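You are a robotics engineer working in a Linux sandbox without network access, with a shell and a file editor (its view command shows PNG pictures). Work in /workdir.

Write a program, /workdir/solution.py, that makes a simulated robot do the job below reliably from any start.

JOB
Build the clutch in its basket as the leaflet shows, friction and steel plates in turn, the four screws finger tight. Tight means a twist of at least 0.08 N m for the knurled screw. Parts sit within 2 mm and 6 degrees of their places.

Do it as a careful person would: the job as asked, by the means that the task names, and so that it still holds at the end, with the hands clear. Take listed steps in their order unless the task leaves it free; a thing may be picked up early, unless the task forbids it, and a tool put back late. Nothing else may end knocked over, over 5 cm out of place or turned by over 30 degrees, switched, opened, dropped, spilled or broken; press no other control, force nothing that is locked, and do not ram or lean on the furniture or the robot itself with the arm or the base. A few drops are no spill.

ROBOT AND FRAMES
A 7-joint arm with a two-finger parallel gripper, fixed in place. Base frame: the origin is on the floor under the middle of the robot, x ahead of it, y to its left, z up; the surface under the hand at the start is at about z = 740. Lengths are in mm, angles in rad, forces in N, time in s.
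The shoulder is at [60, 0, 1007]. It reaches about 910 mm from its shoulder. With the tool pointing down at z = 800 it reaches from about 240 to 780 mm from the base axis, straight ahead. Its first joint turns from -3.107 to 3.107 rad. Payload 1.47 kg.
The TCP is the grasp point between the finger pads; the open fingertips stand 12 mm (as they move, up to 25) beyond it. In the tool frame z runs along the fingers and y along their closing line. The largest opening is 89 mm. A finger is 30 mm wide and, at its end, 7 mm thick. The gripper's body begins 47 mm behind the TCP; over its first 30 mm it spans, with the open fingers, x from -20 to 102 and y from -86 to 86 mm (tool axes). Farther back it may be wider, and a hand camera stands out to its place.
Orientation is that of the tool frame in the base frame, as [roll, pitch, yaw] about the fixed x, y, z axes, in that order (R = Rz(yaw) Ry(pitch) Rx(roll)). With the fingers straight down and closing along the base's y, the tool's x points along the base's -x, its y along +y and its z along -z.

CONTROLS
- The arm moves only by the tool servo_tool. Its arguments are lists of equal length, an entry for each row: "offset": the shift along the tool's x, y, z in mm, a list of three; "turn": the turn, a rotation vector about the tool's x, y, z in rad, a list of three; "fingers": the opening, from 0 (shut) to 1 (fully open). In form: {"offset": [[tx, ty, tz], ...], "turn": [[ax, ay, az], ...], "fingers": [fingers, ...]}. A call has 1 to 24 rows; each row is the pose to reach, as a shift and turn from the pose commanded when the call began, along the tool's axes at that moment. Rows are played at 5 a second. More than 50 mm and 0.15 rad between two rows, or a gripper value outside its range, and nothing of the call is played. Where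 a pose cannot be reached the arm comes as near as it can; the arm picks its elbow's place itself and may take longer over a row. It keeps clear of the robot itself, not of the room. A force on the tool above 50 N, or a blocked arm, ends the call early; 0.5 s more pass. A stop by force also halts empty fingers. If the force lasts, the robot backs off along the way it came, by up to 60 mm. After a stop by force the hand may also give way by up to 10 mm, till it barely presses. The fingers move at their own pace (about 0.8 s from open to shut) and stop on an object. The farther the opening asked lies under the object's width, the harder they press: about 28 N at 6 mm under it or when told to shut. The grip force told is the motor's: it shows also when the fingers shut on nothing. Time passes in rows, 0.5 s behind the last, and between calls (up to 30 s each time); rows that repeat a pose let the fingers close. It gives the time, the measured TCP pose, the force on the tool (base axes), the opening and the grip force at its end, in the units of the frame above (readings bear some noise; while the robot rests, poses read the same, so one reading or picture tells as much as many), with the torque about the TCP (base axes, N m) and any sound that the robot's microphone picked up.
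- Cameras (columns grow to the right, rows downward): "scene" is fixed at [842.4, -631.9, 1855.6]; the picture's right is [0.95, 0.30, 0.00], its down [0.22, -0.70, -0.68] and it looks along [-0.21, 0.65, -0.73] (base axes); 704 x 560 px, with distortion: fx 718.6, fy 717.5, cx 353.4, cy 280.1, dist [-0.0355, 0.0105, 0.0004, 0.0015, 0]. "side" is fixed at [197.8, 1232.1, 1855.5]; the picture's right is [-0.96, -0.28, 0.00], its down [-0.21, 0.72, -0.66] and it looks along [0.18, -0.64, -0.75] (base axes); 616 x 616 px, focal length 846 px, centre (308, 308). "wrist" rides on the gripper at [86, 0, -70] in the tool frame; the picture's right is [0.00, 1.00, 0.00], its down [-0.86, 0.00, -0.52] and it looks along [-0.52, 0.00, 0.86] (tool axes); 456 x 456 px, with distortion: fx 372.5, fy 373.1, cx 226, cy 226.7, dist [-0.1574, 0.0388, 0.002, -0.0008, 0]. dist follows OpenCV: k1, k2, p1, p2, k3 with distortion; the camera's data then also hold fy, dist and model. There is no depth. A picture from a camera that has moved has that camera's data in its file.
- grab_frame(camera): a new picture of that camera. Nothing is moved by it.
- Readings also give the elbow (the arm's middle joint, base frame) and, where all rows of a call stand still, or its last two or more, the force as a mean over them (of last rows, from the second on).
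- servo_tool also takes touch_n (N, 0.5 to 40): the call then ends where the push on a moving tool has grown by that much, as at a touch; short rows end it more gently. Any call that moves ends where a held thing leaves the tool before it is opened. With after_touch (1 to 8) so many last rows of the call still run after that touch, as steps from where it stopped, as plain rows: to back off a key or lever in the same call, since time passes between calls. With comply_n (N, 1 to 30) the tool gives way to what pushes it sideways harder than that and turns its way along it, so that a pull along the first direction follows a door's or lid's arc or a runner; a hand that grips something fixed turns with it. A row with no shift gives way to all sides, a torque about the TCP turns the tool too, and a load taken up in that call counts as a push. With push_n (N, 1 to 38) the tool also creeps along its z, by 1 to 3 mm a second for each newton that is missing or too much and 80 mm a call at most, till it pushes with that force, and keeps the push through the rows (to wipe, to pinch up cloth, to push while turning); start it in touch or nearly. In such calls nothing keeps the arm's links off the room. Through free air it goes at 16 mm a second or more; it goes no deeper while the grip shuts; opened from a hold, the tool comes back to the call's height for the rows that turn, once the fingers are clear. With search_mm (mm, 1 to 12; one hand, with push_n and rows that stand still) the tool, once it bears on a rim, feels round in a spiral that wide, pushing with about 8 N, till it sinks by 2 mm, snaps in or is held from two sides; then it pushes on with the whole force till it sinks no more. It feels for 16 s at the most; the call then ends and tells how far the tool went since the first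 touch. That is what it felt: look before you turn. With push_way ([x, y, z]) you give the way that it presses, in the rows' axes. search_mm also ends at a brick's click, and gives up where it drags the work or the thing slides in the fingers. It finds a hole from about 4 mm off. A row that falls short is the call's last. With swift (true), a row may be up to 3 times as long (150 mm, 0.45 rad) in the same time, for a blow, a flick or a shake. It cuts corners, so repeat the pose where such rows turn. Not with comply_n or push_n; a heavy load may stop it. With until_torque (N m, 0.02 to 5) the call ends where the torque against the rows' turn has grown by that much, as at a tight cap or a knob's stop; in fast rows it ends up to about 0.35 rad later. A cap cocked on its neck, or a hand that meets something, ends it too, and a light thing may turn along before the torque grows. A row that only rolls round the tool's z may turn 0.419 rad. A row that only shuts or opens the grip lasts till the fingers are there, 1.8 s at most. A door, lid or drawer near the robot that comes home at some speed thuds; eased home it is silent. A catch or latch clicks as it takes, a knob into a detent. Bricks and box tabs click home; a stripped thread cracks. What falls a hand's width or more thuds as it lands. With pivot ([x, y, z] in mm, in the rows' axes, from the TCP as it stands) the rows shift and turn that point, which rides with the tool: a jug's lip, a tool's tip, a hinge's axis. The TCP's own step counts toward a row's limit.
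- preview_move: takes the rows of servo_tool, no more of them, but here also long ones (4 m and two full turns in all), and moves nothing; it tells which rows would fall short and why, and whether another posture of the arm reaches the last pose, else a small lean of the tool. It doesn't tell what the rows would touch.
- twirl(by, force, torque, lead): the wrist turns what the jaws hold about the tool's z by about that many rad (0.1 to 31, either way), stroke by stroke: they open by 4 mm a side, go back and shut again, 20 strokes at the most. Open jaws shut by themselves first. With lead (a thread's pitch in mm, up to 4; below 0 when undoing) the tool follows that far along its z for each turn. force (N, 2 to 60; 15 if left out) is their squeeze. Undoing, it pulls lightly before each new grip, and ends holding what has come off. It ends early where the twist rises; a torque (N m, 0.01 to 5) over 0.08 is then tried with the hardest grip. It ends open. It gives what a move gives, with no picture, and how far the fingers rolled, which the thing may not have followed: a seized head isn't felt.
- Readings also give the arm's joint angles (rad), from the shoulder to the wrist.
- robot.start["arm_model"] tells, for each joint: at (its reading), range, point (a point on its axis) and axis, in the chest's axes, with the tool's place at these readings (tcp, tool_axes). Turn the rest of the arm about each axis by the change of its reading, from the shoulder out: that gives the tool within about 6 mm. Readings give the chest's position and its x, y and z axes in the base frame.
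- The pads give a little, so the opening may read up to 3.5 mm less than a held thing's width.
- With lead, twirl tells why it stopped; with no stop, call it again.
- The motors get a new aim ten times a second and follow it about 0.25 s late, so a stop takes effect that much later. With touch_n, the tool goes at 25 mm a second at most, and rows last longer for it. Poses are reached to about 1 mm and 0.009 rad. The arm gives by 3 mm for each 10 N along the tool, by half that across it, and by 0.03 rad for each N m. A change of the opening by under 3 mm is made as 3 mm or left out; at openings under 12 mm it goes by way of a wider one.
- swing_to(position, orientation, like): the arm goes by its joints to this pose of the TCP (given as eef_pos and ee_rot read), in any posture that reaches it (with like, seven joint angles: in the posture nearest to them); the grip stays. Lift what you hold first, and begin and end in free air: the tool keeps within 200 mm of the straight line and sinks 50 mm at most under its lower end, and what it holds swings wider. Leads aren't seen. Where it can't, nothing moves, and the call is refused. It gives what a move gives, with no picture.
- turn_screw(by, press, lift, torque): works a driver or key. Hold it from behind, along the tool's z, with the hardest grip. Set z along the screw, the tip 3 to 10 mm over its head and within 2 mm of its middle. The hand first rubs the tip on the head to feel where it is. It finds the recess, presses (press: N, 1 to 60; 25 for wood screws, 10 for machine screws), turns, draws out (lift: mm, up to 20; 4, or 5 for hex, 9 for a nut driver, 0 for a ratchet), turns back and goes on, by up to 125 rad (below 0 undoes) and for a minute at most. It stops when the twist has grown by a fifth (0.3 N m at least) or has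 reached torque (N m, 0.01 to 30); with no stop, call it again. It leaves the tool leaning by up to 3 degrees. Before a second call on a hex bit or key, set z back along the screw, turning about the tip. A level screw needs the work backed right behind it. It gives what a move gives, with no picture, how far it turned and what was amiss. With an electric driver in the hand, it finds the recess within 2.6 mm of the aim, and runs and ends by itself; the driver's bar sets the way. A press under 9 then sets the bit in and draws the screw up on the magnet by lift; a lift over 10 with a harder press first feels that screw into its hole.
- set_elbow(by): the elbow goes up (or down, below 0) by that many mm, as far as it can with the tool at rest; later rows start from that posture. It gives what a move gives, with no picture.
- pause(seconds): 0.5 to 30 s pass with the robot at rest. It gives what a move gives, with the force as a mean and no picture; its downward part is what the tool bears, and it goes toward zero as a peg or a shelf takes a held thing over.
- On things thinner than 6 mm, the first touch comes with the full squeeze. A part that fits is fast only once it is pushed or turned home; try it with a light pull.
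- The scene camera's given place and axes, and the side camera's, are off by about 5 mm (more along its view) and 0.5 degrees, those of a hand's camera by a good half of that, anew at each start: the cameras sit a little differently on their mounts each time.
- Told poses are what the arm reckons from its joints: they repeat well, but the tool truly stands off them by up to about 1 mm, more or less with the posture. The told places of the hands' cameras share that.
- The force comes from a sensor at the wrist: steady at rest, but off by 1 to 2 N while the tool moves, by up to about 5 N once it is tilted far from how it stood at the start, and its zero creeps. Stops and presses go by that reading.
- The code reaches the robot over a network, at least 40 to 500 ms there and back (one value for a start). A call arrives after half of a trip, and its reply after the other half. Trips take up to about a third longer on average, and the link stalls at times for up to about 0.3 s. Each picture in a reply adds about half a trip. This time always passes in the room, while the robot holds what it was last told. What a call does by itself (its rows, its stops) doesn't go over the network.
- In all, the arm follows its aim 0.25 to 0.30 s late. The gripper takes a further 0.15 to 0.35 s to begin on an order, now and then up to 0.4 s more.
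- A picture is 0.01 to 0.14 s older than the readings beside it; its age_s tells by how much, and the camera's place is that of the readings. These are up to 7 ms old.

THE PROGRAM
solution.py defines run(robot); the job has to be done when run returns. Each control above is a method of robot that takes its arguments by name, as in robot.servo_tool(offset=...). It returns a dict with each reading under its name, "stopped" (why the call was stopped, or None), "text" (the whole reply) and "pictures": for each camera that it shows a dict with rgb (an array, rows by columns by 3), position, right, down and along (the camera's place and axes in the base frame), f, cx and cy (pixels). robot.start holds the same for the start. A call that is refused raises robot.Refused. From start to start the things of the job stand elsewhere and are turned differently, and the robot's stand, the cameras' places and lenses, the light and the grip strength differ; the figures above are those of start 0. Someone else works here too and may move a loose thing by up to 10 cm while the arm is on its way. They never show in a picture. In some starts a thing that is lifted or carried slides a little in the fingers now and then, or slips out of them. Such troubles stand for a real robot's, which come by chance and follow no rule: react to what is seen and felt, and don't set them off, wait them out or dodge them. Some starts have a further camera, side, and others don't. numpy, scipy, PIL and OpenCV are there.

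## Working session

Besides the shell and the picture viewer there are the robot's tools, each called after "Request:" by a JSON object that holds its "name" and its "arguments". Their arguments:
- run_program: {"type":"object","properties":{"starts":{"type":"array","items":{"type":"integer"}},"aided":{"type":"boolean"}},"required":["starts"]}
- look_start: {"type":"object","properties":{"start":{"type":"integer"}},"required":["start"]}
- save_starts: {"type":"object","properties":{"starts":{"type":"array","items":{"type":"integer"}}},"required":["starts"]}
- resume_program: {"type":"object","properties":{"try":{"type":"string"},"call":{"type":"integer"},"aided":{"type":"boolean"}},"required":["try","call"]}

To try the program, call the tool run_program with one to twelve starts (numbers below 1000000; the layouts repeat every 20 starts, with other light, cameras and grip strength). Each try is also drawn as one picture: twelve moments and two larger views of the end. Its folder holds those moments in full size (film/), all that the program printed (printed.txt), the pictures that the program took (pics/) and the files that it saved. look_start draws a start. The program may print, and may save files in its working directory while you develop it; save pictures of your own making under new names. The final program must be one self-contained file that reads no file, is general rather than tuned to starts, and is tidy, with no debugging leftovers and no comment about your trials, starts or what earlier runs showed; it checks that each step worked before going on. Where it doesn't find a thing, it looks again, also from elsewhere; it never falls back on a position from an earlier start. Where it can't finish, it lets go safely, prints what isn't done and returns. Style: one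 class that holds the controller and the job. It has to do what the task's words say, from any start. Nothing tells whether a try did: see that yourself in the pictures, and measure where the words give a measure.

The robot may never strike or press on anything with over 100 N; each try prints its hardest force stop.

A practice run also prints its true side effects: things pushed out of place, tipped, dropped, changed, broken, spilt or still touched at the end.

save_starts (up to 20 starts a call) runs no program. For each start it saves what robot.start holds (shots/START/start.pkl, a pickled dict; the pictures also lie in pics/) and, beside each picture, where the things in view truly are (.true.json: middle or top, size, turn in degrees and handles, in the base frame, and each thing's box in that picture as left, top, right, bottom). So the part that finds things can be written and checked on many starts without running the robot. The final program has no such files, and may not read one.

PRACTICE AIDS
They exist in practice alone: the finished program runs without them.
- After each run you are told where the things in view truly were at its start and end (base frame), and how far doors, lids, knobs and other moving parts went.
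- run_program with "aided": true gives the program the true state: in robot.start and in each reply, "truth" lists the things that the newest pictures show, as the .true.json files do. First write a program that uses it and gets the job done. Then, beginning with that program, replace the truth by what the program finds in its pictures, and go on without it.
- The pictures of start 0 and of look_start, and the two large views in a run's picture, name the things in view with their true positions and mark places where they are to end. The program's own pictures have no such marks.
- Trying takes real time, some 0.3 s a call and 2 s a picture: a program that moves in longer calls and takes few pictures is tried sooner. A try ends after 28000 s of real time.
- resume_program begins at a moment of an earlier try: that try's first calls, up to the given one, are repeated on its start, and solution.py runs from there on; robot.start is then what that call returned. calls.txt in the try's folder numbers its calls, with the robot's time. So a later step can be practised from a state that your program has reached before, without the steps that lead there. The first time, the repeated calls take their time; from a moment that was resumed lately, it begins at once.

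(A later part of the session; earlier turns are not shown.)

View /workdir/v/ends44.png

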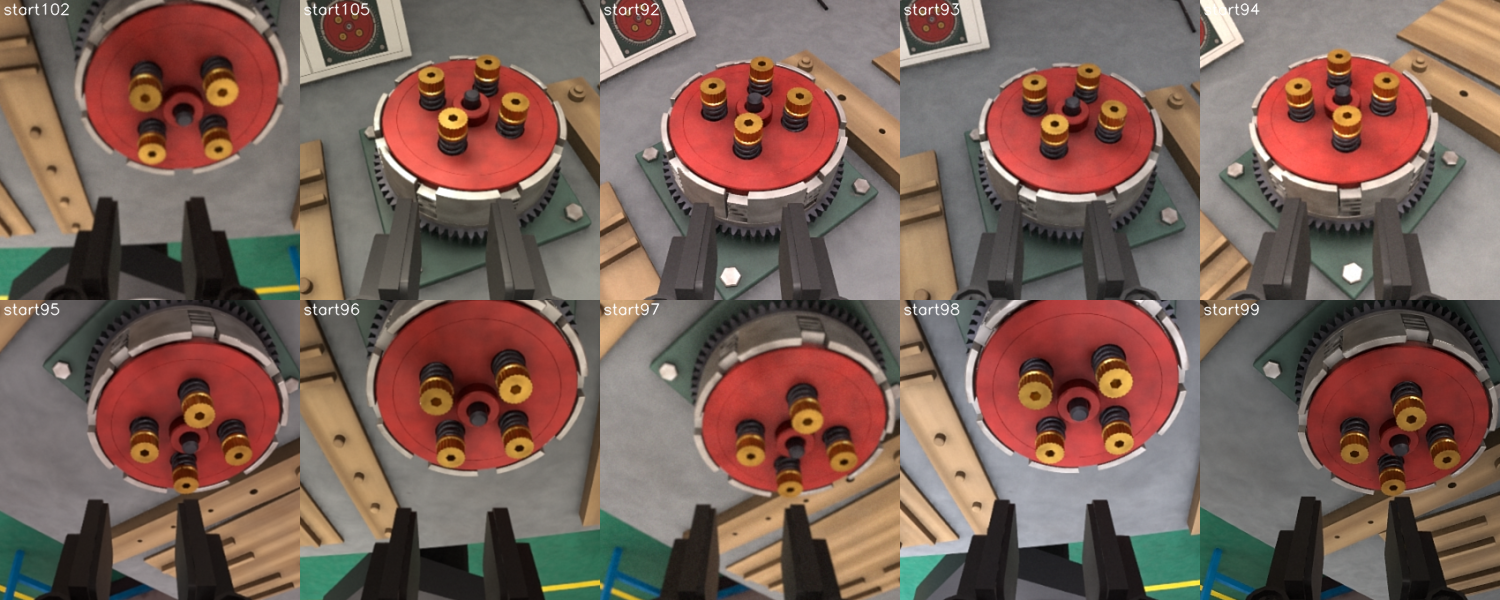

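```bash
cd /workdir && cat dev/before.py; python3 dev/before.py 044_start102:988 044_start105:879 044_start105:956 044_start93:1443 && cp v/o.png v/ev1.png; python3 dev/before.py 044_start97:1124 044_start97:1672 044_start98:840 044_start99:907 && cp v/o.png v/ev2.png
```

```text
import sys,glob,cv2,numpy as np
rows=[]
for a in sys.argv[1:]:
    r,n=a.split(':'); n=int(n)
    fs=sorted(glob.glob(glob.glob('/workdir/runs/'+r)[0]+'/pics/*_wrist.png'),key=lambda f:int(f.split('/')[-1].split('_')[0]))
    ns=[int(f.split('/')[-1].split('_')[0]) for f in fs]; i=ns.index(n); row=[]
    for k in range(i-4,i+2):
        im=cv2.resize(cv2.imread(fs[k]),(260,260),interpolation=cv2.INTER_AREA); cv2.putText(im,'%s %d'%(r[-2:],ns[k]),(3,14),0,.5,(255,255,255),1,cv2.LINE_AA); row.append(im)
    rows.append(np.hstack(row))
cv2.imwrite('/workdir/v/o.png',np.vstack(rows))
```

View /workdir/v/ev1.png

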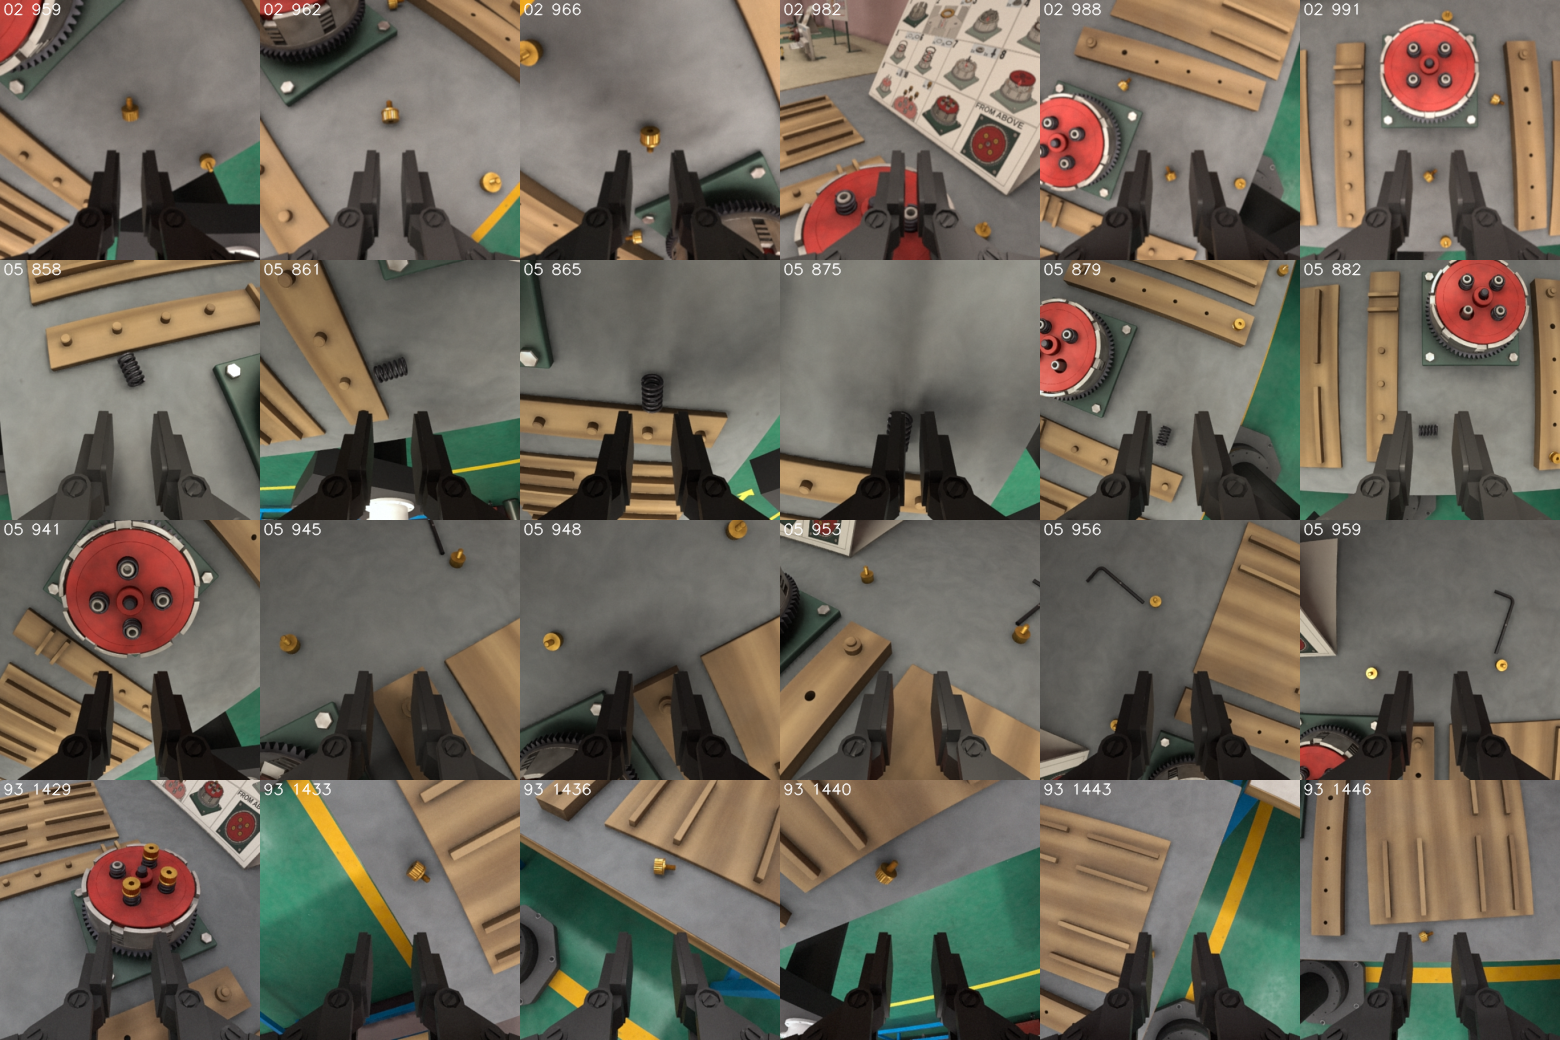

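View /workdir/v/ev2.png

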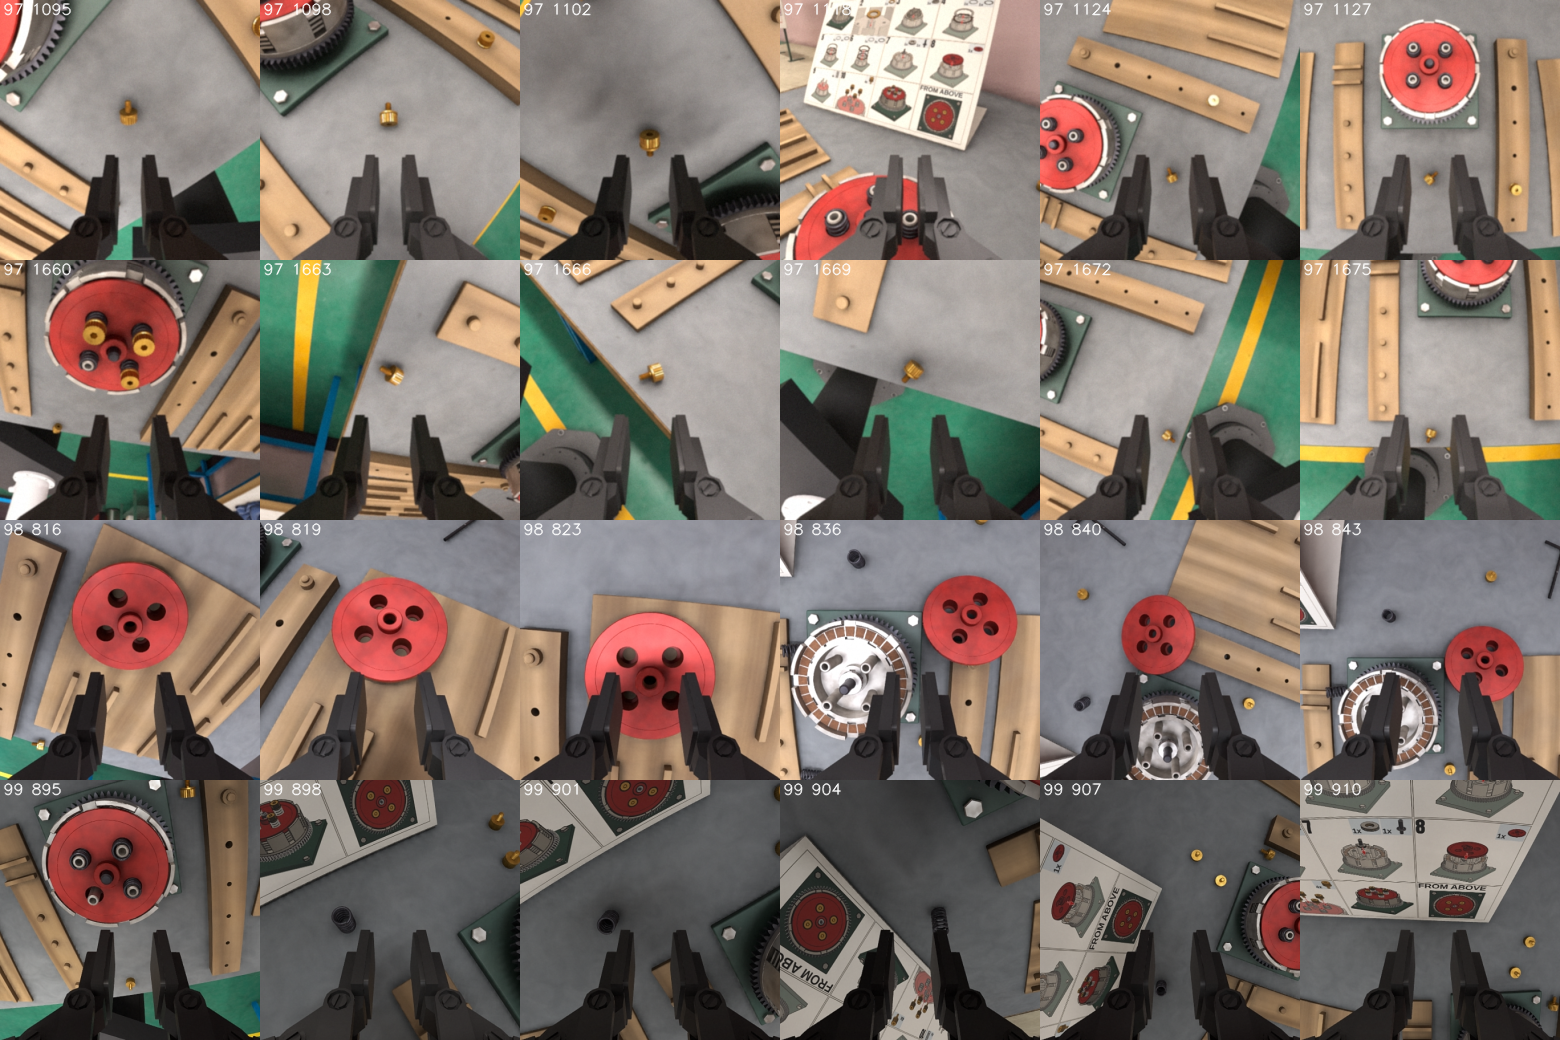

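```bash
cd /workdir && ls -t dev | head -40; sed -n 1,180p src/g_rods.py
```

```text
final_c.py
fitmiss.py
final_b.py
hook.py
post2.py
screwputs.pkl
post.py
mk.py
probe74.py
show.py
before.py
relook.py
final_a.py
lint.py
drops.py
ends.py
mem.py
att.py
mc.py
sim.py
lab.py
odd.sh
ed.py
t4.py
t2.py
t3.py
e2.py
e9.py
e8.py
e7.py
e6.py
e5.py
ctl.py
e4.py
e3.py
t1.py
e1.py
base.py
ms.py
m2.py


# ---------------------------------------------------------------- springs, screws and the pin
# A rod is a stack of drums (from, to, radius) about its axis, which points up once it is built in.
# Its holds are the drums by which it may be gripped; slope is the rise of its axis as it lies.
# Its faces are pairs of ends that may be pinched, with the least and most room from axis to finger.

def rod_kind(drums, colour, holds, faces, extra=(), coiled=False, slope=0.0):
    """Edge points and body points (x, y, z, side area, end area) in axes whose x faces the camera."""
    edges, body = list(extra), []
    for low, high, radius in drums:
        edges += [arc(radius, z, int(3.5 * radius)) for z in (low, high)]
        edges += [segment((0, y, low), (0, y, high), int((high - low) / 1.8) + 1) for y in (radius, -radius)]
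        across = (np.arange(int(radius)) + 0.5) / int(radius) * 2 * radius - radius
        along = segment((0, 0, low), (0, 0, high), int((high - low) / 2) + 1)[:, 2]
        cell = 2 * radius / len(across)
        body += [(0, y, z, cell * (high - low) / len(along), 0) for y in across for z in along]
        body += [(x, y, z, 0, cell ** 2) for x in across for y in across for z in (low, high)
                 if np.hypot(x, y) < radius]
    kind = Thing(drums=np.array(drums, float), colour=colour, holds=holds, faces=faces, coiled=coiled,
                 slope=slope, edges=np.vstack(edges), body=np.array(body), slants=np.linspace(-1, 1, 81))
    weights = [rod_weights(kind, slant) for slant in kind.slants]
    kind.edge_weights, kind.body_weights = (np.array(w) for w in zip(*weights))
    return kind


def hidden(points, drums, sight):
    """Which points lie behind one of the drums, as seen along sight (which has no y)."""
    x, y, z = points[:, :1], points[:, 1:2], points[:, 2:3]
    width = np.sqrt(np.maximum((drums[:, 2] - 0.15) ** 2 - y * y, 0))
    ends = np.sort([(drums[:, 0] + 0.1 - z) / sight[2], (drums[:, 1] - 0.1 - z) / sight[2]], axis=0)
    enter = np.maximum(np.maximum((-width - x) / sight[0], ends[0]), 0)
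    return np.minimum((width - x) / sight[0], ends[1]) > enter + 0.05


def rod_weights(kind, slant):
    """Seen length of each edge point and seen area of each body point; slant is the cosine to the axis."""
    sight = np.array([np.sqrt(1.0001 - slant ** 2), 0, slant + 1e-4])
    length = np.linalg.norm(np.cross(kind.edges[:, 3:], sight), axis=1)
    side_line = abs(kind.edges[:, 5]) > 0.9
    edges = length * ~hidden(kind.edges, kind.drums, sight).any(1)
    edges *= np.where(side_line, 1.0, 0.4 + 0.6 * np.maximum(abs(slant), abs(kind.edges[:, 4])))
    if kind.coiled:
        edges *= ramp(abs(slant), 0.5, 0.85)
    x, z = kind.body[:, 0], kind.body[:, 2]
    own = np.argmax((kind.drums[:, 0] <= z[:, None]) & (z[:, None] <= kind.drums[:, 1])
                    & (np.hypot(x, kind.body[:, 1])[:, None] < kind.drums[:, 2]), axis=1)
    covered = hidden(kind.body, kind.drums, sight) & (own[:, None] != np.arange(len(kind.drums)))
    outer_half = x * slant * (z - kind.drums[own, :2].mean(1)) <= 0
    area = kind.body[:, 3] * sight[0] + kind.body[:, 4] * abs(slant) * outer_half
    return edges, area * ~covered.any(1)


EDGE_COST, AREA_WORTH = 0.2, 0.3
RECESS = arc(2.3, 10.5, 10)
ROD = {
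    "spring": rod_kind([(-14.5, 14.5, 8.3)], "steel", [(-14.5, 14.5, 8.3)], [(-14.5, 14.5, -3, 4)],
                       extra=[arc(6.2, z, 22) for z in (-14.5, 14.5)], coiled=True),
    "screw": rod_kind([(-10.5, 0.5, 2.45), (0.5, 2.5, 8.4), (2.5, 10.5, 7.8)], "brass",
                      [(-10.5, 0.5, 2.45), (0.5, 10.5, 8.1)], [(0.5, 10.5, 3.2, 4.8)], extra=[RECESS], slope=-0.052),
    "pin": rod_kind([(-23, -7, 4), (-7, -4, 11), (-4, 23, 4.8)], "steel", [(-4, 23, 4.8)], [(-7, -4, 5.8, 7.8)]),
}


def rod_in_view(kind, view, places, axes):
    """For several poses of a rod: its edges and body in the base frame, with their weights."""
    sight = unit(view.eye - places)
    slant = (sight * axes).sum(1)
    side = unit(np.cross(axes, sight + [1e-5, 2e-5, 0]))
    frames = np.stack([np.cross(side, axes), side, axes], 1)
    row = np.rint((slant + 1) * 40).astype(int)
    edges = np.concatenate([kind.edges[:, :3] @ frames + places[:, None], kind.edges[:, 3:] @ frames], 2)
    return edges, kind.edge_weights[row], kind.body[:, :3] @ frames + places[:, None], kind.body_weights[row]


def rod_score(kind, views, places, axes):
    """How much of the pictures each pose explains, and the most that it could."""
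    score, full = 0.0, 0.0
    for view in views:
        edges, lengths, body, areas = rod_in_view(kind, view, places, axes)
        pixels = project(view, body)
        seen = sample(view.seen, pixels)
        lengths = lengths * sample(view.seen, project(view, edges[..., :3]))
        score = score + (lengths * (agreement(view, edges) - EDGE_COST)).sum(1)
        score = score + AREA_WORTH * (areas * seen * (sample(view.maps[kind.colour], pixels) / 255 - 0.4)).sum(1)
        full = full + (1 - EDGE_COST) * lengths.sum(1) + AREA_WORTH * 0.6 * (areas * seen).sum(1)
    return score, np.maximum(full, 30)


def rod_directions(kind):
    rings = [(0, 24), (15, 24), (35, 16), (62, 8), (90, 1)]
    if not kind.coiled:
        rings += [(-rise, count) for rise, count in rings[1:]]
    return np.array([np.cos(rad(rise)) * heading(2 * np.pi * k / count) + np.sin(rad(rise)) * UP
                     for rise, count in rings for k in range(count // 2 if kind.coiled and not rise else count)])


def underside(kind, axes):
    """How far a rod reaches below its middle."""
    rise = np.asarray(axes)[..., 2:]
    level = np.sqrt(np.maximum(1 - rise ** 2, 0))
    return np.max([kind.drums[:, 2] * level - kind.drums[:, end] * rise for end in (0, 1)], axis=(0, -1))


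def scan_rod(kind, views, near, within, axes, floor):
    """For each direction, the place within a box about near where the rod fits best, and its score."""
    spans = [np.arange(-size, size + 0.1, 1.0) for size in within]
    places = near + np.stack(np.meshgrid(*spans), -1).reshape(-1, 3)
    scores = np.zeros((len(axes), len(places)), np.float32)
    for view in views:
        middle, cells = project(view, near), project(view, places)
        half = int(25 * view.pinhole[0, 0] / np.linalg.norm(near - view.eye) * 1.2)
        reach_px = int(abs(cells - middle).max()) + 2
        corner = np.rint(middle).astype(int) - reach_px - half
        colour = (view.maps[kind.colour] * view.seen / 255 - 0.4 * view.seen) * AREA_WORTH
        maps = cv2.warpAffine(np.dstack([blur(view.field, 0.8), colour]), np.c_[np.eye(2), -corner],
                              (2 * (reach_px + half) + 1,) * 2)
        edges, lengths, body, areas = rod_in_view(kind, view, np.tile(near, (len(axes), 1)), axes)
        pixels, normal = in_picture(view, edges)
        spots = np.rint(np.concatenate([pixels, project(view, body)], 1) - middle + half).astype(int).clip(0, 2 * half)
        values = np.zeros(spots.shape[:2] + (3,), np.float32)
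        values[:, :len(kind.edges), :2] = lengths[..., None] * doubled(normal)
        values[:, len(kind.edges):, 2] = areas
        for i in range(len(axes)):
            template = np.zeros((2 * half + 1, 2 * half + 1, 3), np.float32)
            np.add.at(template, (spots[i, :, 1], spots[i, :, 0]), values[i])
            answer = cv2.matchTemplate(maps, template, cv2.TM_CCORR)
            scores[i] += sample(answer, cells - corner - half) - 0.5 * EDGE_COST * lengths[i].sum()
    scores[places[:, 2] - underside(kind, axes)[:, None] < floor - 3] = -np.inf
    return places[scores.argmax(1)], scores.max(1)


def climb(score, state, steps, rounds=9, tries=60):
    """Random search for the best state, in narrowing steps."""
    random = np.random.default_rng(0)
    for _ in range(rounds):
        states = state + steps * np.vstack([np.zeros(len(state)), random.normal(size=(tries, len(state)))])
        order = np.argsort(-score(states))
        states = np.array([states[order[0]], states[order[:6]].mean(0)])
        state, steps = states[score(states).argmax()], steps * 0.75
    return state


def rod_axes(axis):
    """Axes with z along a rod and y level."""
    side = unit(np.cross(UP, axis)) if abs(axis[2]) < 0.9999 else np.array([0.0, 1.0, 0.0])
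    return np.column_stack([np.cross(side, axis), side, axis])


def rod_at(name, views, place, axis):
    score, full = rod_score(ROD[name], views, place[None], axis[None])
    return Thing(name=name, place=place, axes=rod_axes(axis), score=score[0], match=score[0] / full[0])


def sunk(kind, states, floor):
    """How far poses (place and axis) reach into the floor, beyond what may be an error of the pictures."""
    return np.maximum(floor - 1 - states[:, 2] + underside(kind, unit(states[:, 3:6])), 0)


def refine_rod(name, views, place, axis, floor, turn=0.12):
    score = lambda s: rod_score(ROD[name], views, s[:, :3], unit(s[:, 3:]))[0] - 20 * sunk(ROD[name], s, floor)
    state = climb(score, np.r_[place, axis], np.r_[[0.6] * 3, [turn] * 3])
    return rod_at(name, views, state[:3], unit(state[3:]))


def coil_match(views, states):
    """How well the wire of a spring shows, for states of place, axis and turn about the axis."""
    turns = np.arange(0, 7.01, 1 / 20)
    height = np.interp(turns, [0, 1, 6, 7], [-13.9, -11.7, 11.7, 13.9])[:, None]
    axis = unit(states[:, None, 3:6])
    first = unit(np.cross(axis, UP))
    angle = (2 * np.pi * turns + states[:, 6:])[..., None]
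    outward = np.cos(angle) * first + np.sin(angle) * np.cross(axis, first)
    wire = states[:, None, :3] + 7.3 * outward + height * axis
    along, total = unit(np.gradient(wire, axis=1)), 0.0
    for view in views:
        sight = unit(view.eye - wire)
        across = unit(np.cross(along, sight))
        weight = ramp((outward * sight).sum(-1), -0.6, -0.2)
        shown = sum(agreement(view, np.concatenate([wire + side * across, along], -1)) for side in (1.1, -1.1)) / 2
```

```bash
cd /workdir && cat src/c_view.py; f=$(ls -t dev/*.py | grep -v final | head -3); for i in $f; do echo "## $i"; head -40 $i; done
```

```text
def hand_boxes(gap):
    """The gripper as boxes (x, y and z ranges) in the tool frame, the finger plates first."""
    g, tip = gap / 2, tip_length(gap)
    half = [(-15, 15, g, g + 7, tip - 42, tip),
            (-8, 8, g + 7, g + 12.5, tip - 42, tip - 13),
            (-13, 13, g, g + 19, tip - 55, tip - 37),
            (-13, 13, 0, g + 34, tip - 72, tip - 49),
            (-20, 20, 0, g + 42, -90, -50),
            (-38, 38, 0, 52, -150, -95),
            (20, 108, 0, 16, -104, -62),
            (-58, -20, 0, 24, -124, -83)]
    return np.array([box for x0, x1, y0, y1, z0, z1 in half
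                     for box in ((x0, x1, y0, y1, z0, z1), (x0, x1, -y1, -y0, z0, z1))], float)


# ---------------------------------------------------------------- pictures

def make_view(picture, place, gap, mount):
    """A wrist picture without its distortion, with the told pose of the tool that took it."""
    focal, middle = picture["f"], (SIDE - 1) / 2
    lens = np.array([[focal, 0, picture["cx"]], [0, picture.get("fy", focal), picture["cy"]], [0, 0, 1]])
    pinhole = np.array([[focal, 0, middle], [0, focal, middle], [0, 0, 1]])
    u, v = cv2.initUndistortRectifyMap(lens, np.array(picture.get("dist", [0.0] * 5), float), None,
                                       pinhole, (SIDE, SIDE), cv2.CV_32FC1)
    raw = np.asarray(picture["rgb"], np.float32)
    rgb = cv2.remap(raw, u, v, cv2.INTER_CUBIC, borderMode=cv2.BORDER_REPLICATE).clip(0, 255)
    left, _, right = np.linalg.svd(np.column_stack([picture["right"], picture["down"], picture["along"]]))
    tool = left @ right @ CAMERA_AXES.T
    view = Thing(rgb=rgb.round().astype(np.uint8), tone=np.sqrt(blur(rgb, 0.6) + 10), pinhole=pinhole,
                 tool=tool, place=place)
    set_mount(view, mount)
    hand = np.zeros((SIDE, SIDE), np.uint8)
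    for box in hand_boxes(gap)[:8]:
        corners = np.stack(np.meshgrid(box[:2], box[2:4], box[4:]), -1).reshape(-1, 3)
        outline = cv2.convexHull(project(view, view.place + corners @ tool.T).round().astype(np.int32))
        cv2.fillConvexPoly(hand, outline, 1)
    inside = (u > 1) & (v > 1) & (u < raw.shape[1] - 2) & (v < raw.shape[0] - 2)
    view.seen = (inside & (grow(hand, 3) == 0)).astype(np.float32)
    view.field = edge_field(view.tone) * view.seen[..., None]
    return view


def set_mount(view, mount):
    """Places the camera by its measured shift (mm) and turn (mrad) on the gripper."""
    view.eye = view.place + view.tool @ (CAMERA_AT + mount[:3])
    view.axes = view.tool @ turned(mount[3:] / 1000) @ CAMERA_AXES


def blur(image, sigma):
    return cv2.GaussianBlur(image, (0, 0), sigma)


def disc(radius):
    span = np.arange(-int(radius), int(radius) + 1)
    return (np.hypot(span[:, None], span) <= radius + 0.01).astype(np.uint8)


def grow(image, radius):
    return cv2.dilate(image, disc(radius))


def shrink(image, radius):
    return cv2.erode(image, disc(radius))


def ramp(value, low, high):
    return np.clip((value - low) / (high - low), 0, 1)


def project(view, points):
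    local = (np.asarray(points, float) - view.eye) @ view.axes
    return local[..., :2] / np.maximum(local[..., 2:], 5.0) * view.pinhole[0, 0] + view.pinhole[:2, 2]


def rays(view, pixels):
    flat = (np.asarray(pixels, float) - view.pinhole[:2, 2]) / view.pinhole[0, 0]
    return unit(flat @ view.axes[:, :2].T + view.axes[:, 2])


def sample(image, pixels):
    flat = np.asarray(pixels, np.float32).reshape(-1, 2)
    padded = np.resize(flat, (-(-len(flat) // 256), 256, 2))
    values = cv2.remap(image, padded, None, cv2.INTER_LINEAR).reshape(-1, *image.shape[2:])
    return values[:len(flat)].reshape(np.shape(pixels)[:-1] + image.shape[2:])


def make_chart(centre, half, step):
    """A square grid in the base's x (columns) and y (rows)."""
    count = 2 * int(half / step) + 1
    return Thing(corner=np.array(centre[:2], float) - (count - 1) / 2 * step, step=step, size=(count, count))


def chart_points(chart):
    span = chart.step * np.arange(chart.size[0], dtype=np.float32)
    return np.stack(np.meshgrid(*(span + np.float32(first) for first in chart.corner)), -1)


def chart_cells(chart, points):
    return (np.asarray(points)[..., :2] - chart.corner) / chart.step


def cell_of(chart, points):
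    """Row and column of the chart's cell nearest to each point."""
    cells = np.rint(chart_cells(chart, points)).astype(int).clip(0, chart.size[0] - 1)
    return cells[..., 1], cells[..., 0]


def flatten(view, image, chart, z):
    """The picture as it would be if all it shows lay at height z."""
    corner = np.r_[chart.corner, z] - view.eye
    warp = view.pinhole @ view.axes.T @ np.array([[chart.step, 0, 0], [0, chart.step, 0], corner]).T
    return cv2.warpPerspective(image, warp, chart.size, flags=cv2.INTER_LINEAR | cv2.WARP_INVERSE_MAP)


def mosaic(views, name, chart, z):
    """Mean over the views of one of their maps, laid on the level z; 0 where nothing is seen."""
    total = sum(flatten(v, v.maps[name] * v.seen, chart, z) for v in views) / 255
    return total / np.maximum(sum(flatten(v, v.seen, chart, z) for v in views), 0.5)

## dev/fitmiss.py
import os; os.environ['OMP_NUM_THREADS']='1'; os.environ['OPENBLAS_NUM_THREADS']='1'
exec(open('/workdir/dev/sim.py').read())
import re,multiprocessing as mp
cv2.setNumThreads(1); NAME=sys.argv[1]
def job(d):
    R=Run(d.split('/')[-1]); res=[]; g=np.random.default_rng(1)
    for l in open(d+'/log.txt'):
        m=re.match(r' *(\d+) fit %s \[([^\]]*)\] \[([^\]]*)\] (\S+)'%NAME,l)
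        if not m or float(m[4])<0.33: continue
        n=int(m[1]); p=np.array(m[2].split(),float); vs=[R.view(k) for k in [k for k in sorted(R.meta) if k<=n][-3:]]; kind=ROD[NAME]
        out=[]
        for close in (0,):
            if close:
                for v in vs: v.maps['brass']=shrink(grow(v.maps['brass'],3),3)
            near=p+g.normal(size=3)*1.5; axes=rod_directions(kind); places,scores=scan_rod(kind,vs,near,(9,9,18),axes,740); fits=[]
            for _ in range(8):
                b=scores.argmax(); f=refine_rod(NAME,vs,places[b],axes[b],740); fits.append((f.score,f.match,*f.axes[:,2])); scores[axes@axes[b]>np.cos(rad(25))]=-np.inf
            out.append(fits)
        res.append((d[-2:],n,np.array(out)))
    return res
if __name__=='__main__':
    with mp.Pool(2) as P: A=sum(P.map(job,sorted(glob.glob('/workdir/runs/043_*')),1),[])
    pickle.dump(A,open('/tmp/fitmiss_%s.pkl'%NAME,'wb')); S=np.array([a[2] for a in A]); print(len(A),'groups')
    for c in (0,):
        best=S[:,c,:,0].max(1); print('close',c,'misses by tries',[int((S[:,c,:k,0].max(1)<best-8).sum()) for k in range(1,9)],'match pct',np.percentile(S[np.arange(len(S)),c,S[:,c,:,0].argmax(1),1],[2,10,50]))
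## dev/hook.py

import pickle as _pk, time as _time, base64 as _b64, zlib as _zl, os as _os, traceback as _tb
np.set_printoptions(precision=2,suppress=True,linewidth=250,legacy='1.25' if int(np.__version__[0])>1 else False)
DEV=Thing(calls=0,truth=[],views={},t0=_time.time(),clock=0,lines=[],points={})
class Proxy:
    def __init__(s,r): s.r=r; s.start=r.start; s.Refused=r.Refused
    def __getattr__(s,n):
        def f(**k):
            try: o=getattr(s.r,n)(**k)
            except s.r.Refused as e: DEV.why=str(e)[:300]; raise
            DEV.calls+=1
            if VERBOSE and n!='grab_frame': log('      >',n[:5],len(k.get('offset',[])),np.round(k['offset'][-1],1) if 'offset' in k else '',o['eef_pos'],o['wrist_force'],o['finger_gap'],(o['stopped'] or '')[:50])
            DEV.clock=o.get('clock',DEV.clock)
            if n=='grab_frame': DEV.truth=o.get('truth') or []
            elif o.get('stopped') and not any(w in o['stopped'] for w in('changed by as much','rose to the torque','torque against')): log('!',n,o['stopped'][:160])
            for l in o.get('text','').split('\n'):
                if l.startswith(('sound','heard')): log('!',l[:100])
            return o
        return f
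def log(*a):
    DEV.lines.append(' '.join(['%4d'%DEV.calls]+[str(x) for x in a]))
    open('log.txt','a').write(DEV.lines[-1]+'\n')
def keep_view(b,v):
    import inspect
    DEV.views[DEV.calls]=dict(new=1,gap=b.gap,mount=b.mount,grey=b.grey,held=b.held,who=[f.function for f in inspect.stack(0)[2:6]],truth=DEV.truth,told=b.place,built=len(b.built))
TN={'washer':'thrust washer','hub':'clutch hub','pin':'push pin','bearing':'thrust bearing','spring':'clutch spring','screw':'knurled screw'}
def log_part(b,tag,p):
    c=p.place+(p.axes[:,2]*FLAT[p.name].height/2 if p.name in FLAT else 0); T=[t for t in DEV.truth if t['name']==TN.get(p.name,p.name) and np.linalg.norm(np.array(t['centre'])-c)<40]
    t=min(T,key=lambda t:np.linalg.norm(np.array(t['centre'])-c)) if T else None
    if t or not tag.startswith(' '): log(tag,p.name,c.round(1),p.axes[:,2].round(2),round(float(p.match),2),('| true-est %s tilt %s'%((np.array(t['centre'])-c).round(1),t['tilt']) if t else ''))
def log_plan(p):
    if p is None: return log('   NO PLAN')
    f=lambda q:'yaw %d tilt %d lift %.1f m %.2f'%(np.degrees(wrap(yaw_and_tilt(q.axes)[0]-bearing(q.place))),round(np.degrees(yaw_and_tilt(q.axes)[1])),q.lift,q.merit)
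    log('   plan','final' if p.goal.final else 'REST','grip %.2f w%.1f'%(p.grip.merit,p.grip.width),(-p.grip.axes.T@p.grip.place).round(1),'| pick',f(p.pick),'| put',f(p.put))
KEEP='shunned tight arm opening mount grey table basket facing leaflet held blocks loose built surveys'.split()
def checkpoint(b,name):
    log('==',name,len(b.built),'clock %d real %d'%(DEV.clock,_time.time()-DEV.t0))
    DEV.points[DEV.calls]=_pk.dumps({k:getattr(b,k) for k in KEEP}); dump()
    if STOP_AT and len(b.built)>=STOP_AT: raise RuntimeError('dev stop')
def dump(): _pk.dump(dict(views=DEV.views,points=DEV.points),open('dev.pkl','wb'))
## dev/post2.py
exec(open('/workdir/dev/sim.py').read())
def log(*a): pass
RING=np.vstack([arc(4.8,0,24),arc(3.1,0,16)]); out=[]; rows=[]; Rs={}
for c in pk('/workdir/dev/screwputs.pkl'):
    R=Rs.setdefault(c.run,None) or Run(c.run); Rs[c.run]=R
    b=builder(Thing(**c.b)); b.held=c.held; v=R.view(c.n); seat=b.seat_for('screw'); top=np.r_[seat.place[:2],b.table+90]
    p0=v.place.copy(); b.register(v); h=b.in_hand(v)
    shown=mask_out(v,[np.vstack(part_solids(h))])
    sight=rays(v,project(v,top)+best_shift(shown,moved(RING,top),8)); first=v.eye+sight*(top[2]-v.eye[2])/sight[2]
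    f=fit_outline([shown],RING,first,np.eye(3),lean=1e4,height=1e3,spin=1e3,stages=(2,1.5))
    e=(f.place-top)[:2]; y,t=yaw_and_tilt(v.tool); fw=about_z(-y)[:2,:2]@e
    rows.append(np.r_[np.degrees(t),fw,f.match,h.place[2]-10.5-top[2],'searched' in c.note])
    if 'searched' in c.note or np.linalg.norm(e)>0.9 or f.match<0.4:
        print(c.run,c.n,'tilt %d'%np.degrees(t),'post-aim',e,'tool',fw,'m %.2f'%f.match,c.note)
        out.append(label(crop(v,top+8*UP,44,250,pts=np.vstack([moved(RING,top)[:,:3],moved(arc(2.45,-10.5,12),h.place)[:,:3]])),c.run[-2:]+' %d'%c.n))
rows=np.array(rows); np.save('/tmp/rows.npy',rows)
for k in (rows[:,0]>60,rows[:,0]<=60): print(k.sum(),'mean',rows[k].mean(0),'sd',rows[k].std(0))
tile(out[:18],6)
```

```bash
cd /workdir && cat dev/sim.py; cat dev/base.py | head -70; sed -n 1,60p dev/lab.py; grep -n "def paint" -A28 solution.py; grep -n "def spot_rods" -A32 solution.py; cat runs/044_start93/pics/1433_wrist.json; sed -n 1429,1460p runs/044_start93/calls.txt
```

```text
exec(open('/workdir/dev/lab.py').read())
def log(*a): print(*a)
def log_plan(p):
    if p is None: return log('   NO PLAN')
    f=lambda q:'yaw %d tilt %d lift %.1f m %.2f'%(np.degrees(wrap(yaw_and_tilt(q.axes)[0]-bearing(q.place))),round(np.degrees(yaw_and_tilt(q.axes)[1])),q.lift,q.merit)
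    log('   plan','final' if p.goal.final else 'REST','grip %.2f w%.1f'%(p.grip.merit,p.grip.width),(-p.grip.axes.T@p.grip.place).round(1),'| pick',f(p.pick),'| put',f(p.put))
def log_part(*a): pass
GR={}
def builder(S):
    b=ClutchBuilder.__new__(ClutchBuilder); vars(b).update(vars(S)); b.gap=88.8; b.shunned=[]
    if not GR: GR.update({name: flat_grips(name) if name in FLAT else rod_grips(name) for name in SEATS})
    b.grips=GR; b.map_out(); return b
import numpy as np, cv2, pickle, time
from scipy.spatial.transform import Rotation as Rot
def unit(v):
    v=np.asarray(v,float); return v/np.linalg.norm(v)
def down(yaw):
    # tool x (camera side) points along direction yaw
    x=np.array([np.cos(yaw),np.sin(yaw),0]); z=np.array([0,0,-1.]); return np.column_stack([x,np.cross(z,x),z])
CAM=np.array([86,0,-70.]); CA=unit([-0.518,0,0.8554]); CR=np.array([0,1.,0]); CD=np.cross(CA,CR)
def look_pose(target, along, dist, right):
    along=unit(along); right=unit(np.asarray(right)-along*np.dot(right,along)); dn=np.cross(along,right)
    R=np.column_stack([right,dn,along])@np.column_stack([CR,CD,CA]).T
    c=np.asarray(target)-along*dist
    return c-R@CAM,R
class B:
    def __init__(s,robot):
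        s.r=robot; s.take(robot.start); s.cp=s.p.copy(); s.cR=s.R.copy(); s.g=1.0; s.n=0
    def take(s,o):
        s.o=o; s.p=np.array(o['eef_pos'],float); s.R=Rot.from_euler('xyz',o['ee_rot']).as_matrix(); return o
    def swing(s,p,R,like=None):
        kw={} if like is None else dict(like=list(like))
        o=s.take(s.r.swing_to(position=[float(v) for v in p],orientation=[float(v) for v in Rot.from_matrix(R).as_euler('xyz')],**kw))
        s.cp=np.array(p,float); s.cR=R.copy(); return o
    def move(s,p=None,R=None,g=None,step=45,rstep=0.14,hold=0,**kw):
        p=s.cp if p is None else np.array(p,float); R=s.cR if R is None else R
        if g is not None: s.g=g
        for _ in range(4):
            d=s.R.T@(p-s.p); w=Rot.from_matrix(s.R.T@R).as_rotvec()
            n=int(max(1,np.ceil(np.linalg.norm(d)/step),np.ceil(np.linalg.norm(w)/rstep)))
            m=min(n,24-hold); fr=[(i+1)/n for i in range(m)]
            if m==n: fr+=[1.0]*hold
            o=s.take(s.r.servo_tool(offset=[(d*f).tolist() for f in fr],turn=[(w*f).tolist() for f in fr],fingers=[float(s.g)]*len(fr),**kw))
            if o['stopped']:
                s.cp=s.p.copy(); s.cR=s.R.copy(); return o
            s.cp=p.copy(); s.cR=R.copy()
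            if m==n: break
        if np.linalg.norm(s.p-p)>3: print('SHORT',p.round(),s.p,o['joint angles'])
        return o
    def pic(s,name,cam='wrist'):
        o=s.r.grab_frame(camera=cam); P=o['pictures'][cam]
        pickle.dump(dict(P,truth=o.get('truth'),p=s.p,R=s.R,gap=s.o['finger_gap'],q=s.o['joint angles'],text=o['text']),open(name+'.pkl','wb')); return P
TC=np.column_stack([CR,CD,CA])
def tip(g): return 12+np.sqrt(55**2-(35.465-(88.8-g)/2)**2)-42.039
class C(B):
    bias=np.array([0.3,1.15,-0.5])
    def take(s,o):
        super().take(o); s.p=s.p+s.bias; return o
    def say(s,tag):
        o=s.o; print(tag,'p',s.p.round(1),'F',o['wrist_force'],'T',o['ft_torque'],'gap',o['finger_gap'],o['grasp_force'],(o['stopped'] or '')[:60],[l[:70] for l in o['text'].split('\n') if l.split(':')[0] not in ('clock','eef_pos','ee_rot','wrist_force','ft_torque','finger_gap','grasp_force','joint angles','elbow','chest position','chest axes') and not l.startswith(('joints allow','stop'))])
    def grip(s,gap,n=1):
        s.g=float(np.clip(gap/88.8,0,1)); return s.take(s.r.servo_tool(offset=[[0,0,0]]*n,turn=[[0,0,0]]*n,fingers=[s.g]*n))
    def still(s,n=2,**kw):
        return s.take(s.r.servo_tool(offset=[[0,0,0]]*n,turn=[[0,0,0]]*n,fingers=[s.g]*n,**kw))
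    def over(s,x,y,yaw,z=890):
        s.move([s.p[0],s.p[1],max(z,s.p[2])],s.cR); s.move([x,y,z],down(np.radians(yaw)))
    def z(s,z,**kw): return s.move([s.cp[0],s.cp[1],z],**kw)
np.set_printoptions(precision=2,suppress=True,linewidth=160)
def ori(yaw,t=0): return down(np.radians(yaw))@Rot.from_rotvec([0,np.radians(t),0]).as_matrix()
def corner_hold(t,depth,gap):
    # tool-frame point at the middle of the finger's cut by a level plane `depth` above its lowest point
    R=ori(0,t); a=np.linspace(0,np.pi/2,12); T=tip(gap)
    o=np.vstack([[[-15,0,-20]],np.column_stack([-11.5-3.5*np.cos(a),0*a,T-3.5+3.5*np.sin(a)]),np.column_stack([11.5+3.5*np.sin(a),0*a,T-3.5+3.5*np.cos(a)]),[[15,0,-20]]])
    w=o@R.T; i=w[:,2].argmin(); z=w[i,2]+depth
    x0=np.interp(z,w[i::-1,2],w[i::-1,0]); x1=np.interp(z,w[i:,2],w[i:,0])
    return R.T@[(x0+x1)/2,0,z],(x1-x0)/2
def at(b,X,R,h,dz=0,**kw): return b.move(np.array(X,float)+[0,0,dz]-R@h,R,**kw)
def hov(b,X,R,h,z=900):
    b.move([b.p[0],b.p[1],max(z,b.p[2])],b.cR); p=np.array(X,float)-R@h; b.move([p[0],p[1],z],R)
import glob,pickle,time,sys,os
exec(''.join(open(f).read() for f in sorted(glob.glob('/workdir/src/*.py'))))
np.set_printoptions(precision=2,suppress=True,linewidth=170)
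E0=np.array([0.4,1.95,1.21,-0.53,0.06,8.98])
def tile(out,nc,name='o',sc=1):
    out=[np.clip(o if o.ndim==3 else np.dstack([o*255]*3),0,255).astype(np.uint8) for o in out]
    h=max(o.shape[0] for o in out); w=max(o.shape[1] for o in out); out=[np.pad(o,((0,h-o.shape[0]),(0,w-o.shape[1]),(0,0))) for o in out]
    while len(out)%nc: out.append(out[0]*0)
    im=np.vstack([np.hstack(out[i:i+nc]) for i in range(0,len(out),nc)])[...,::-1]
    cv2.imwrite('/workdir/v/%s.png'%name,im if sc==1 else cv2.resize(im,None,fx=sc,fy=sc,interpolation=cv2.INTER_AREA if sc<1 else cv2.INTER_CUBIC))
def pk(f): return pickle.load(open(f,'rb'))
def crop(v,X,mm=60,px=180,im=None,pts=None,cols=None):
    im=v.rgb if im is None else im; u=project(v,X); s=px/(mm*v.pinhole[0,0]/((X-v.eye)@v.axes[:,2]))
    M=np.array([[s,0,px/2-s*u[0]],[0,s,px/2-s*u[1]]]); o=cv2.warpAffine(im.astype(np.float32),M,(px,px),flags=cv2.INTER_CUBIC)
    o=np.clip(o if o.ndim==3 else np.dstack([o*255]*3),0,255).astype(np.uint8).copy()
    if pts is not None:
        for q in project(v,pts)@M[:,:2].T+M[:,2]: cv2.circle(o,(int(q[0]*8),int(q[1]*8)),5,(0,255,0),-1,cv2.LINE_AA,3)
    return o
def label(o,t): cv2.putText(o,t,(2,11),0,.4,(255,255,255),1,cv2.LINE_AA); return o
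def pfit(views,mod,x,ks=(3,2,2,1.5,1.5),quiet=False):
    names=list(x); v=np.array([x[k] for k in names],float); v0=v.copy()
    for k in ks:
        hits=[edge_hits(c,mod(Thing(**dict(zip(names,v)))),k) for c in views]
        res=lambda v:np.r_[edge_misses(views,mod(Thing(**dict(zip(names,v)))),hits),(v-v0)*.03]
        v=least_squares(res,v,loss='cauchy',f_scale=.4,max_nfev=8).x
    x=dict(zip(names,v)); r=res(v)
    if not quiet: print({k:round(float(a),2) for k,a in x.items()},'med',np.median(np.abs(r[r!=0])).round(2))
    return Thing(**x)
def old(f): P=pk('/workdir/runs/'+f+'.pkl'); return make_view(P,P.get('gap',88.8),E0)
def load(s,cache=True):
    f=sorted(glob.glob(f'/workdir/runs/*_start{s}/all.pkl'))[-1]; D=Thing(**pk(f)); mk=lambda k,m:make_view(D.pics[k],D.pics[k]['gap'],m)
    if cache and os.path.exists(f+'.cal'): D.basket,D.mount,D.q,D.grey=pk(f+'.cal')
    else:
        o=mk('over',np.zeros(6)); D.grey=table_grey(o); paint(o,D.grey)
        D.basket,D.mount,D.q=calibrate([mk(k,np.zeros(6)) for k in D.pics if k.startswith('cal')],spot_basket(o,740)[0]); pickle.dump((D.basket,D.mount,D.q,D.grey),open(f+'.cal','wb'))
    class L(dict):
        def __missing__(s,k): v=mk(k,D.mount); paint(v,D.grey); s[k]=v; return v
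    D.v=L(); D.grid=[D.v[k] for k in D.pics if k.startswith('grid')]; D.table=D.basket[2]
    return D

def rodcrop(v,r,mm=56,px=150):
    e,w,_,_=rod_in_view(ROD[r.name],v,r.place[None],r.axis[None]); o=crop(v,r.place,mm,px,im=np.sqrt(v.rgb/255)*270)
    u=project(v,r.place); s=px/(mm*v.pinhole[0,0]/((r.place-v.eye)@v.axes[:,2]))
    for q in (project(v,e[0,w[0]>.05,:3])-u)*s+px/2: cv2.circle(o,(int(q[0]*8),int(q[1]*8)),4,(0,255,0),-1,cv2.LINE_8,3)
    return o
def taxis(t):
    y,k=rad(t['yaw']-90),rad(t['tilt']); return np.sin(k)*heading(y)+np.cos(k)*UP

import json
from PIL import Image
class Run:
    def __init__(s,name):
        s.dir=glob.glob('/workdir/runs/'+name+'*')[0]; D=pk(s.dir+'/dev.pkl'); s.meta=D['views']; s.points=D['points']; s.files=dict(zip(sorted(s.meta,reverse=True),sorted([f[:-5] for f in glob.glob(s.dir+'/pics/*_wrist.json')],key=lambda f:-int(f.split('/')[-1].split('_')[0]))))
    def pic(s,n):
        f=s.files[n]; return dict(json.load(open(f+'.json')),rgb=np.array(Image.open(f+'.png').convert('RGB')))
    def view(s,n,mount=None):
        m=s.meta[n]; p=s.pic(n); l,_,r=np.linalg.svd(np.column_stack([p['right'],p['down'],p['along']])); v=make_view(p,m['told'] if m.get('new') else np.array(p['position'])-l@r@CAMERA_AXES.T@CAMERA_AT,m['gap'],m['mount'] if mount is None else mount); paint(v,m['grey']); v.n=n; return v
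    def state(s,n=None):
        k=max(c for c in s.points if n is None or c<=n); return Thing(**pickle.loads(s.points[k]))
    def by(s,who): return [n for n,m in s.meta.items() if who in m['who']]
441:def paint(view, grey):
442-    """Adds maps (0 to 255) of the brightness and the materials to a view; grey is the table's colour."""
443-    logs = np.log(blur(view.rgb.astype(np.float32), 0.9) + 6) - np.log(grey + 6).astype(np.float32)
444-    red, blue, light = logs[..., 0] - logs[..., 1], logs[..., 2] - logs[..., 1], logs.mean(2)
445-    plain = ramp(np.hypot(red, blue), 0.2, 0.1)
446-    steel = ramp(red + blue, 0.025, 0.08) * ramp(blue, -0.03, 0.01) * ramp(light, 0.1, -0.1)
447-    dark = ramp(cv2.morphologyEx(light, cv2.MORPH_CLOSE, np.ones((51, 51))) - light, 0.25, 0.5)
448-    steel = np.maximum(steel, dark * ramp(red, -0.03, 0.0) * ramp(blue, -0.12, -0.04) * ramp(light, -0.2, -0.4))
449-    glare = ramp(view.rgb[..., 1].astype(np.float32), 195, 220) * ramp(blue, -0.08, -0.18) * ramp(red, 0.12, 0.06)
450-    maps = {"light": ramp(light, -2, 2), "plain": plain, "metal": plain * ramp(light, 0.1, 0.3),
451-            "steel": shrink(grow(blur(steel, 0.7), 4), 4),
452-            "red": ramp(red, 0.55, 0.8) * ramp(blue, -0.4, -0.25),
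453-            "wood": ramp(red, 0.08, 0.16) * ramp(blue, -0.12, -0.22),
454-            "brass": np.maximum(ramp(red + blue, -0.25, -0.4) * ramp(red, 0.0, 0.1), glare)}
455-    view.maps = {name: np.rint(255 * share).astype(np.uint8) for name, share in maps.items()}
456-
457-
458-def table_grey(view):
459-    """The commonest colour among the dull ones."""
460-    rgb = view.rgb[view.seen > 0]
461-    dull = rgb[(np.ptp(rgb, axis=1) < 0.27 * rgb.max(1)) & (rgb.max(1) > 40)]
462-    counts, edges = np.histogram(dull.mean(1), np.arange(30, 230, 10))
463-    level = edges[np.convolve(counts, [1, 2, 1], "same").argmax()] + 5
464-    return np.median(dull[abs(dull.mean(1) - level) < 15], axis=0)
465-
466-
467-def spot_basket(view, table):
468-    """Rough place of the basket: the best round wall of its size with a dark base about it."""
469-    chart = make_chart(view.eye + view.axes[:, 2] * (view.eye[2] - table), 450, 1.5)
868:def spot_rods(views, chart, table, colour, allowed):
869-    """Places where the pictures agree on a lump of this colour and of a rod's size."""
870-    x, y = local_grid(chart, 27, 0)
871-    sectors = [((abs(np.hypot(x, y) - 23) < 3) & (abs(wrap(np.arctan2(y, x) - side, np.pi)) < 0.25)).astype(np.float32)
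872-               for side in np.arange(8) * np.pi / 8]
873-    heights, lumps = table + np.array([7, 15, 23, 31, 41]), []
874-    for z in heights:
875-        share = mosaic(views, colour, chart, z)
876-        around_it = np.max([cv2.filter2D(share, -1, sector / sector.sum()) for sector in sectors], axis=0)
877-        lumps.append(band_mean(share, chart, 0, 7) - 0.5 * around_it)
878-    level = np.argmax(lumps, axis=0)
879-    return [Thing(name=colour, place=np.r_[place, heights[level[cell_of(chart, place)]]], match=value, failures=0)
880-            for place, value in peaks_of(np.max(lumps, axis=0) * allowed, chart, 0.3, 24, 10)]
881-
882-
883-# ---------------------------------------------------------------- second looks
884-
885-def refit_level(view, part):
886-    """A part as one picture shows it, if it has kept its height and its attitude."""
887-    if part.name in FLAT:
888-        return fit_flat([view], part.name, part.place, part.axes, lean=1e4, height=30, spin=1e3, stages=(4, 2, 1.5))
889-    axis = part.axes[:, 2]
890-    score = lambda places: rod_score(ROD[part.name], [view], places, np.tile(axis, (len(places), 1)))[0]
891-    return rod_at(part.name, [view], climb(score, part.place, np.array([1.2, 1.2, 0])), axis)
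892-
893-
894-def post_offset(view, top):
895-    """How far the top of a post shows from where it is thought to be; nothing if it is hidden."""
896-    sight = rays(view, project(view, top) + best_shift(view, moved(POST_TOP, top), 8))
897-    fit = fit_outline([view], POST_TOP, view.eye + sight * (top[2] - view.eye[2]) / sight[2], np.eye(3),
898-                      lean=1e4, height=1e3, spin=1e3, stages=(2, 1.5))
899-    return (fit.place - top) * (fit.match > 0.7)
900-
{"position": [474.5, 344.8, 924.1], "right": [0.4726, 0.8813, -0.0032], "down": [0.7571, -0.404, 0.5135], "along": [0.4513, -0.2451, -0.8581], "f": 372.5, "cx": 226.0, "cy": 226.7, "fy": 373.1, "dist": [-0.1574, 0.0388, 0.002, -0.0008, 0], "model": "radial", "age_s": 0.127}1429 2493.9 s pause
1430 2494.1 s grab_frame
1431 2496.5 s swing_to
1432 2497.7 s pause
1433 2498.0 s grab_frame
1434 2501.0 s swing_to
1435 2502.7 s servo_tool
1436 2504.0 s pause
1437 2504.2 s grab_frame
1438 2505.7 s servo_tool
1439 2506.8 s servo_tool
1440 2508.6 s servo_tool
1441 2509.8 s servo_tool
1442 2511.0 s servo_tool
1443 2512.2 s servo_tool
1444 2514.1 s servo_tool
1445 2519.4 s servo_tool
1446 2523.6 s servo_tool
1447 2525.4 s servo_tool
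1448 2530.2 s servo_tool
1449 2534.3 s servo_tool
1450 2536.1 s servo_tool
1451 2540.9 s servo_tool
1452 2545.1 s servo_tool
1453 2546.9 s servo_tool
1454 2552.4 s servo_tool
1455 2556.6 s servo_tool
1456 2558.4 s servo_tool
1457 2564.0 s servo_tool
1458 2568.9 s servo_tool
1459 2570.7 s servo_tool
1460 2571.9 s servo_tool
```

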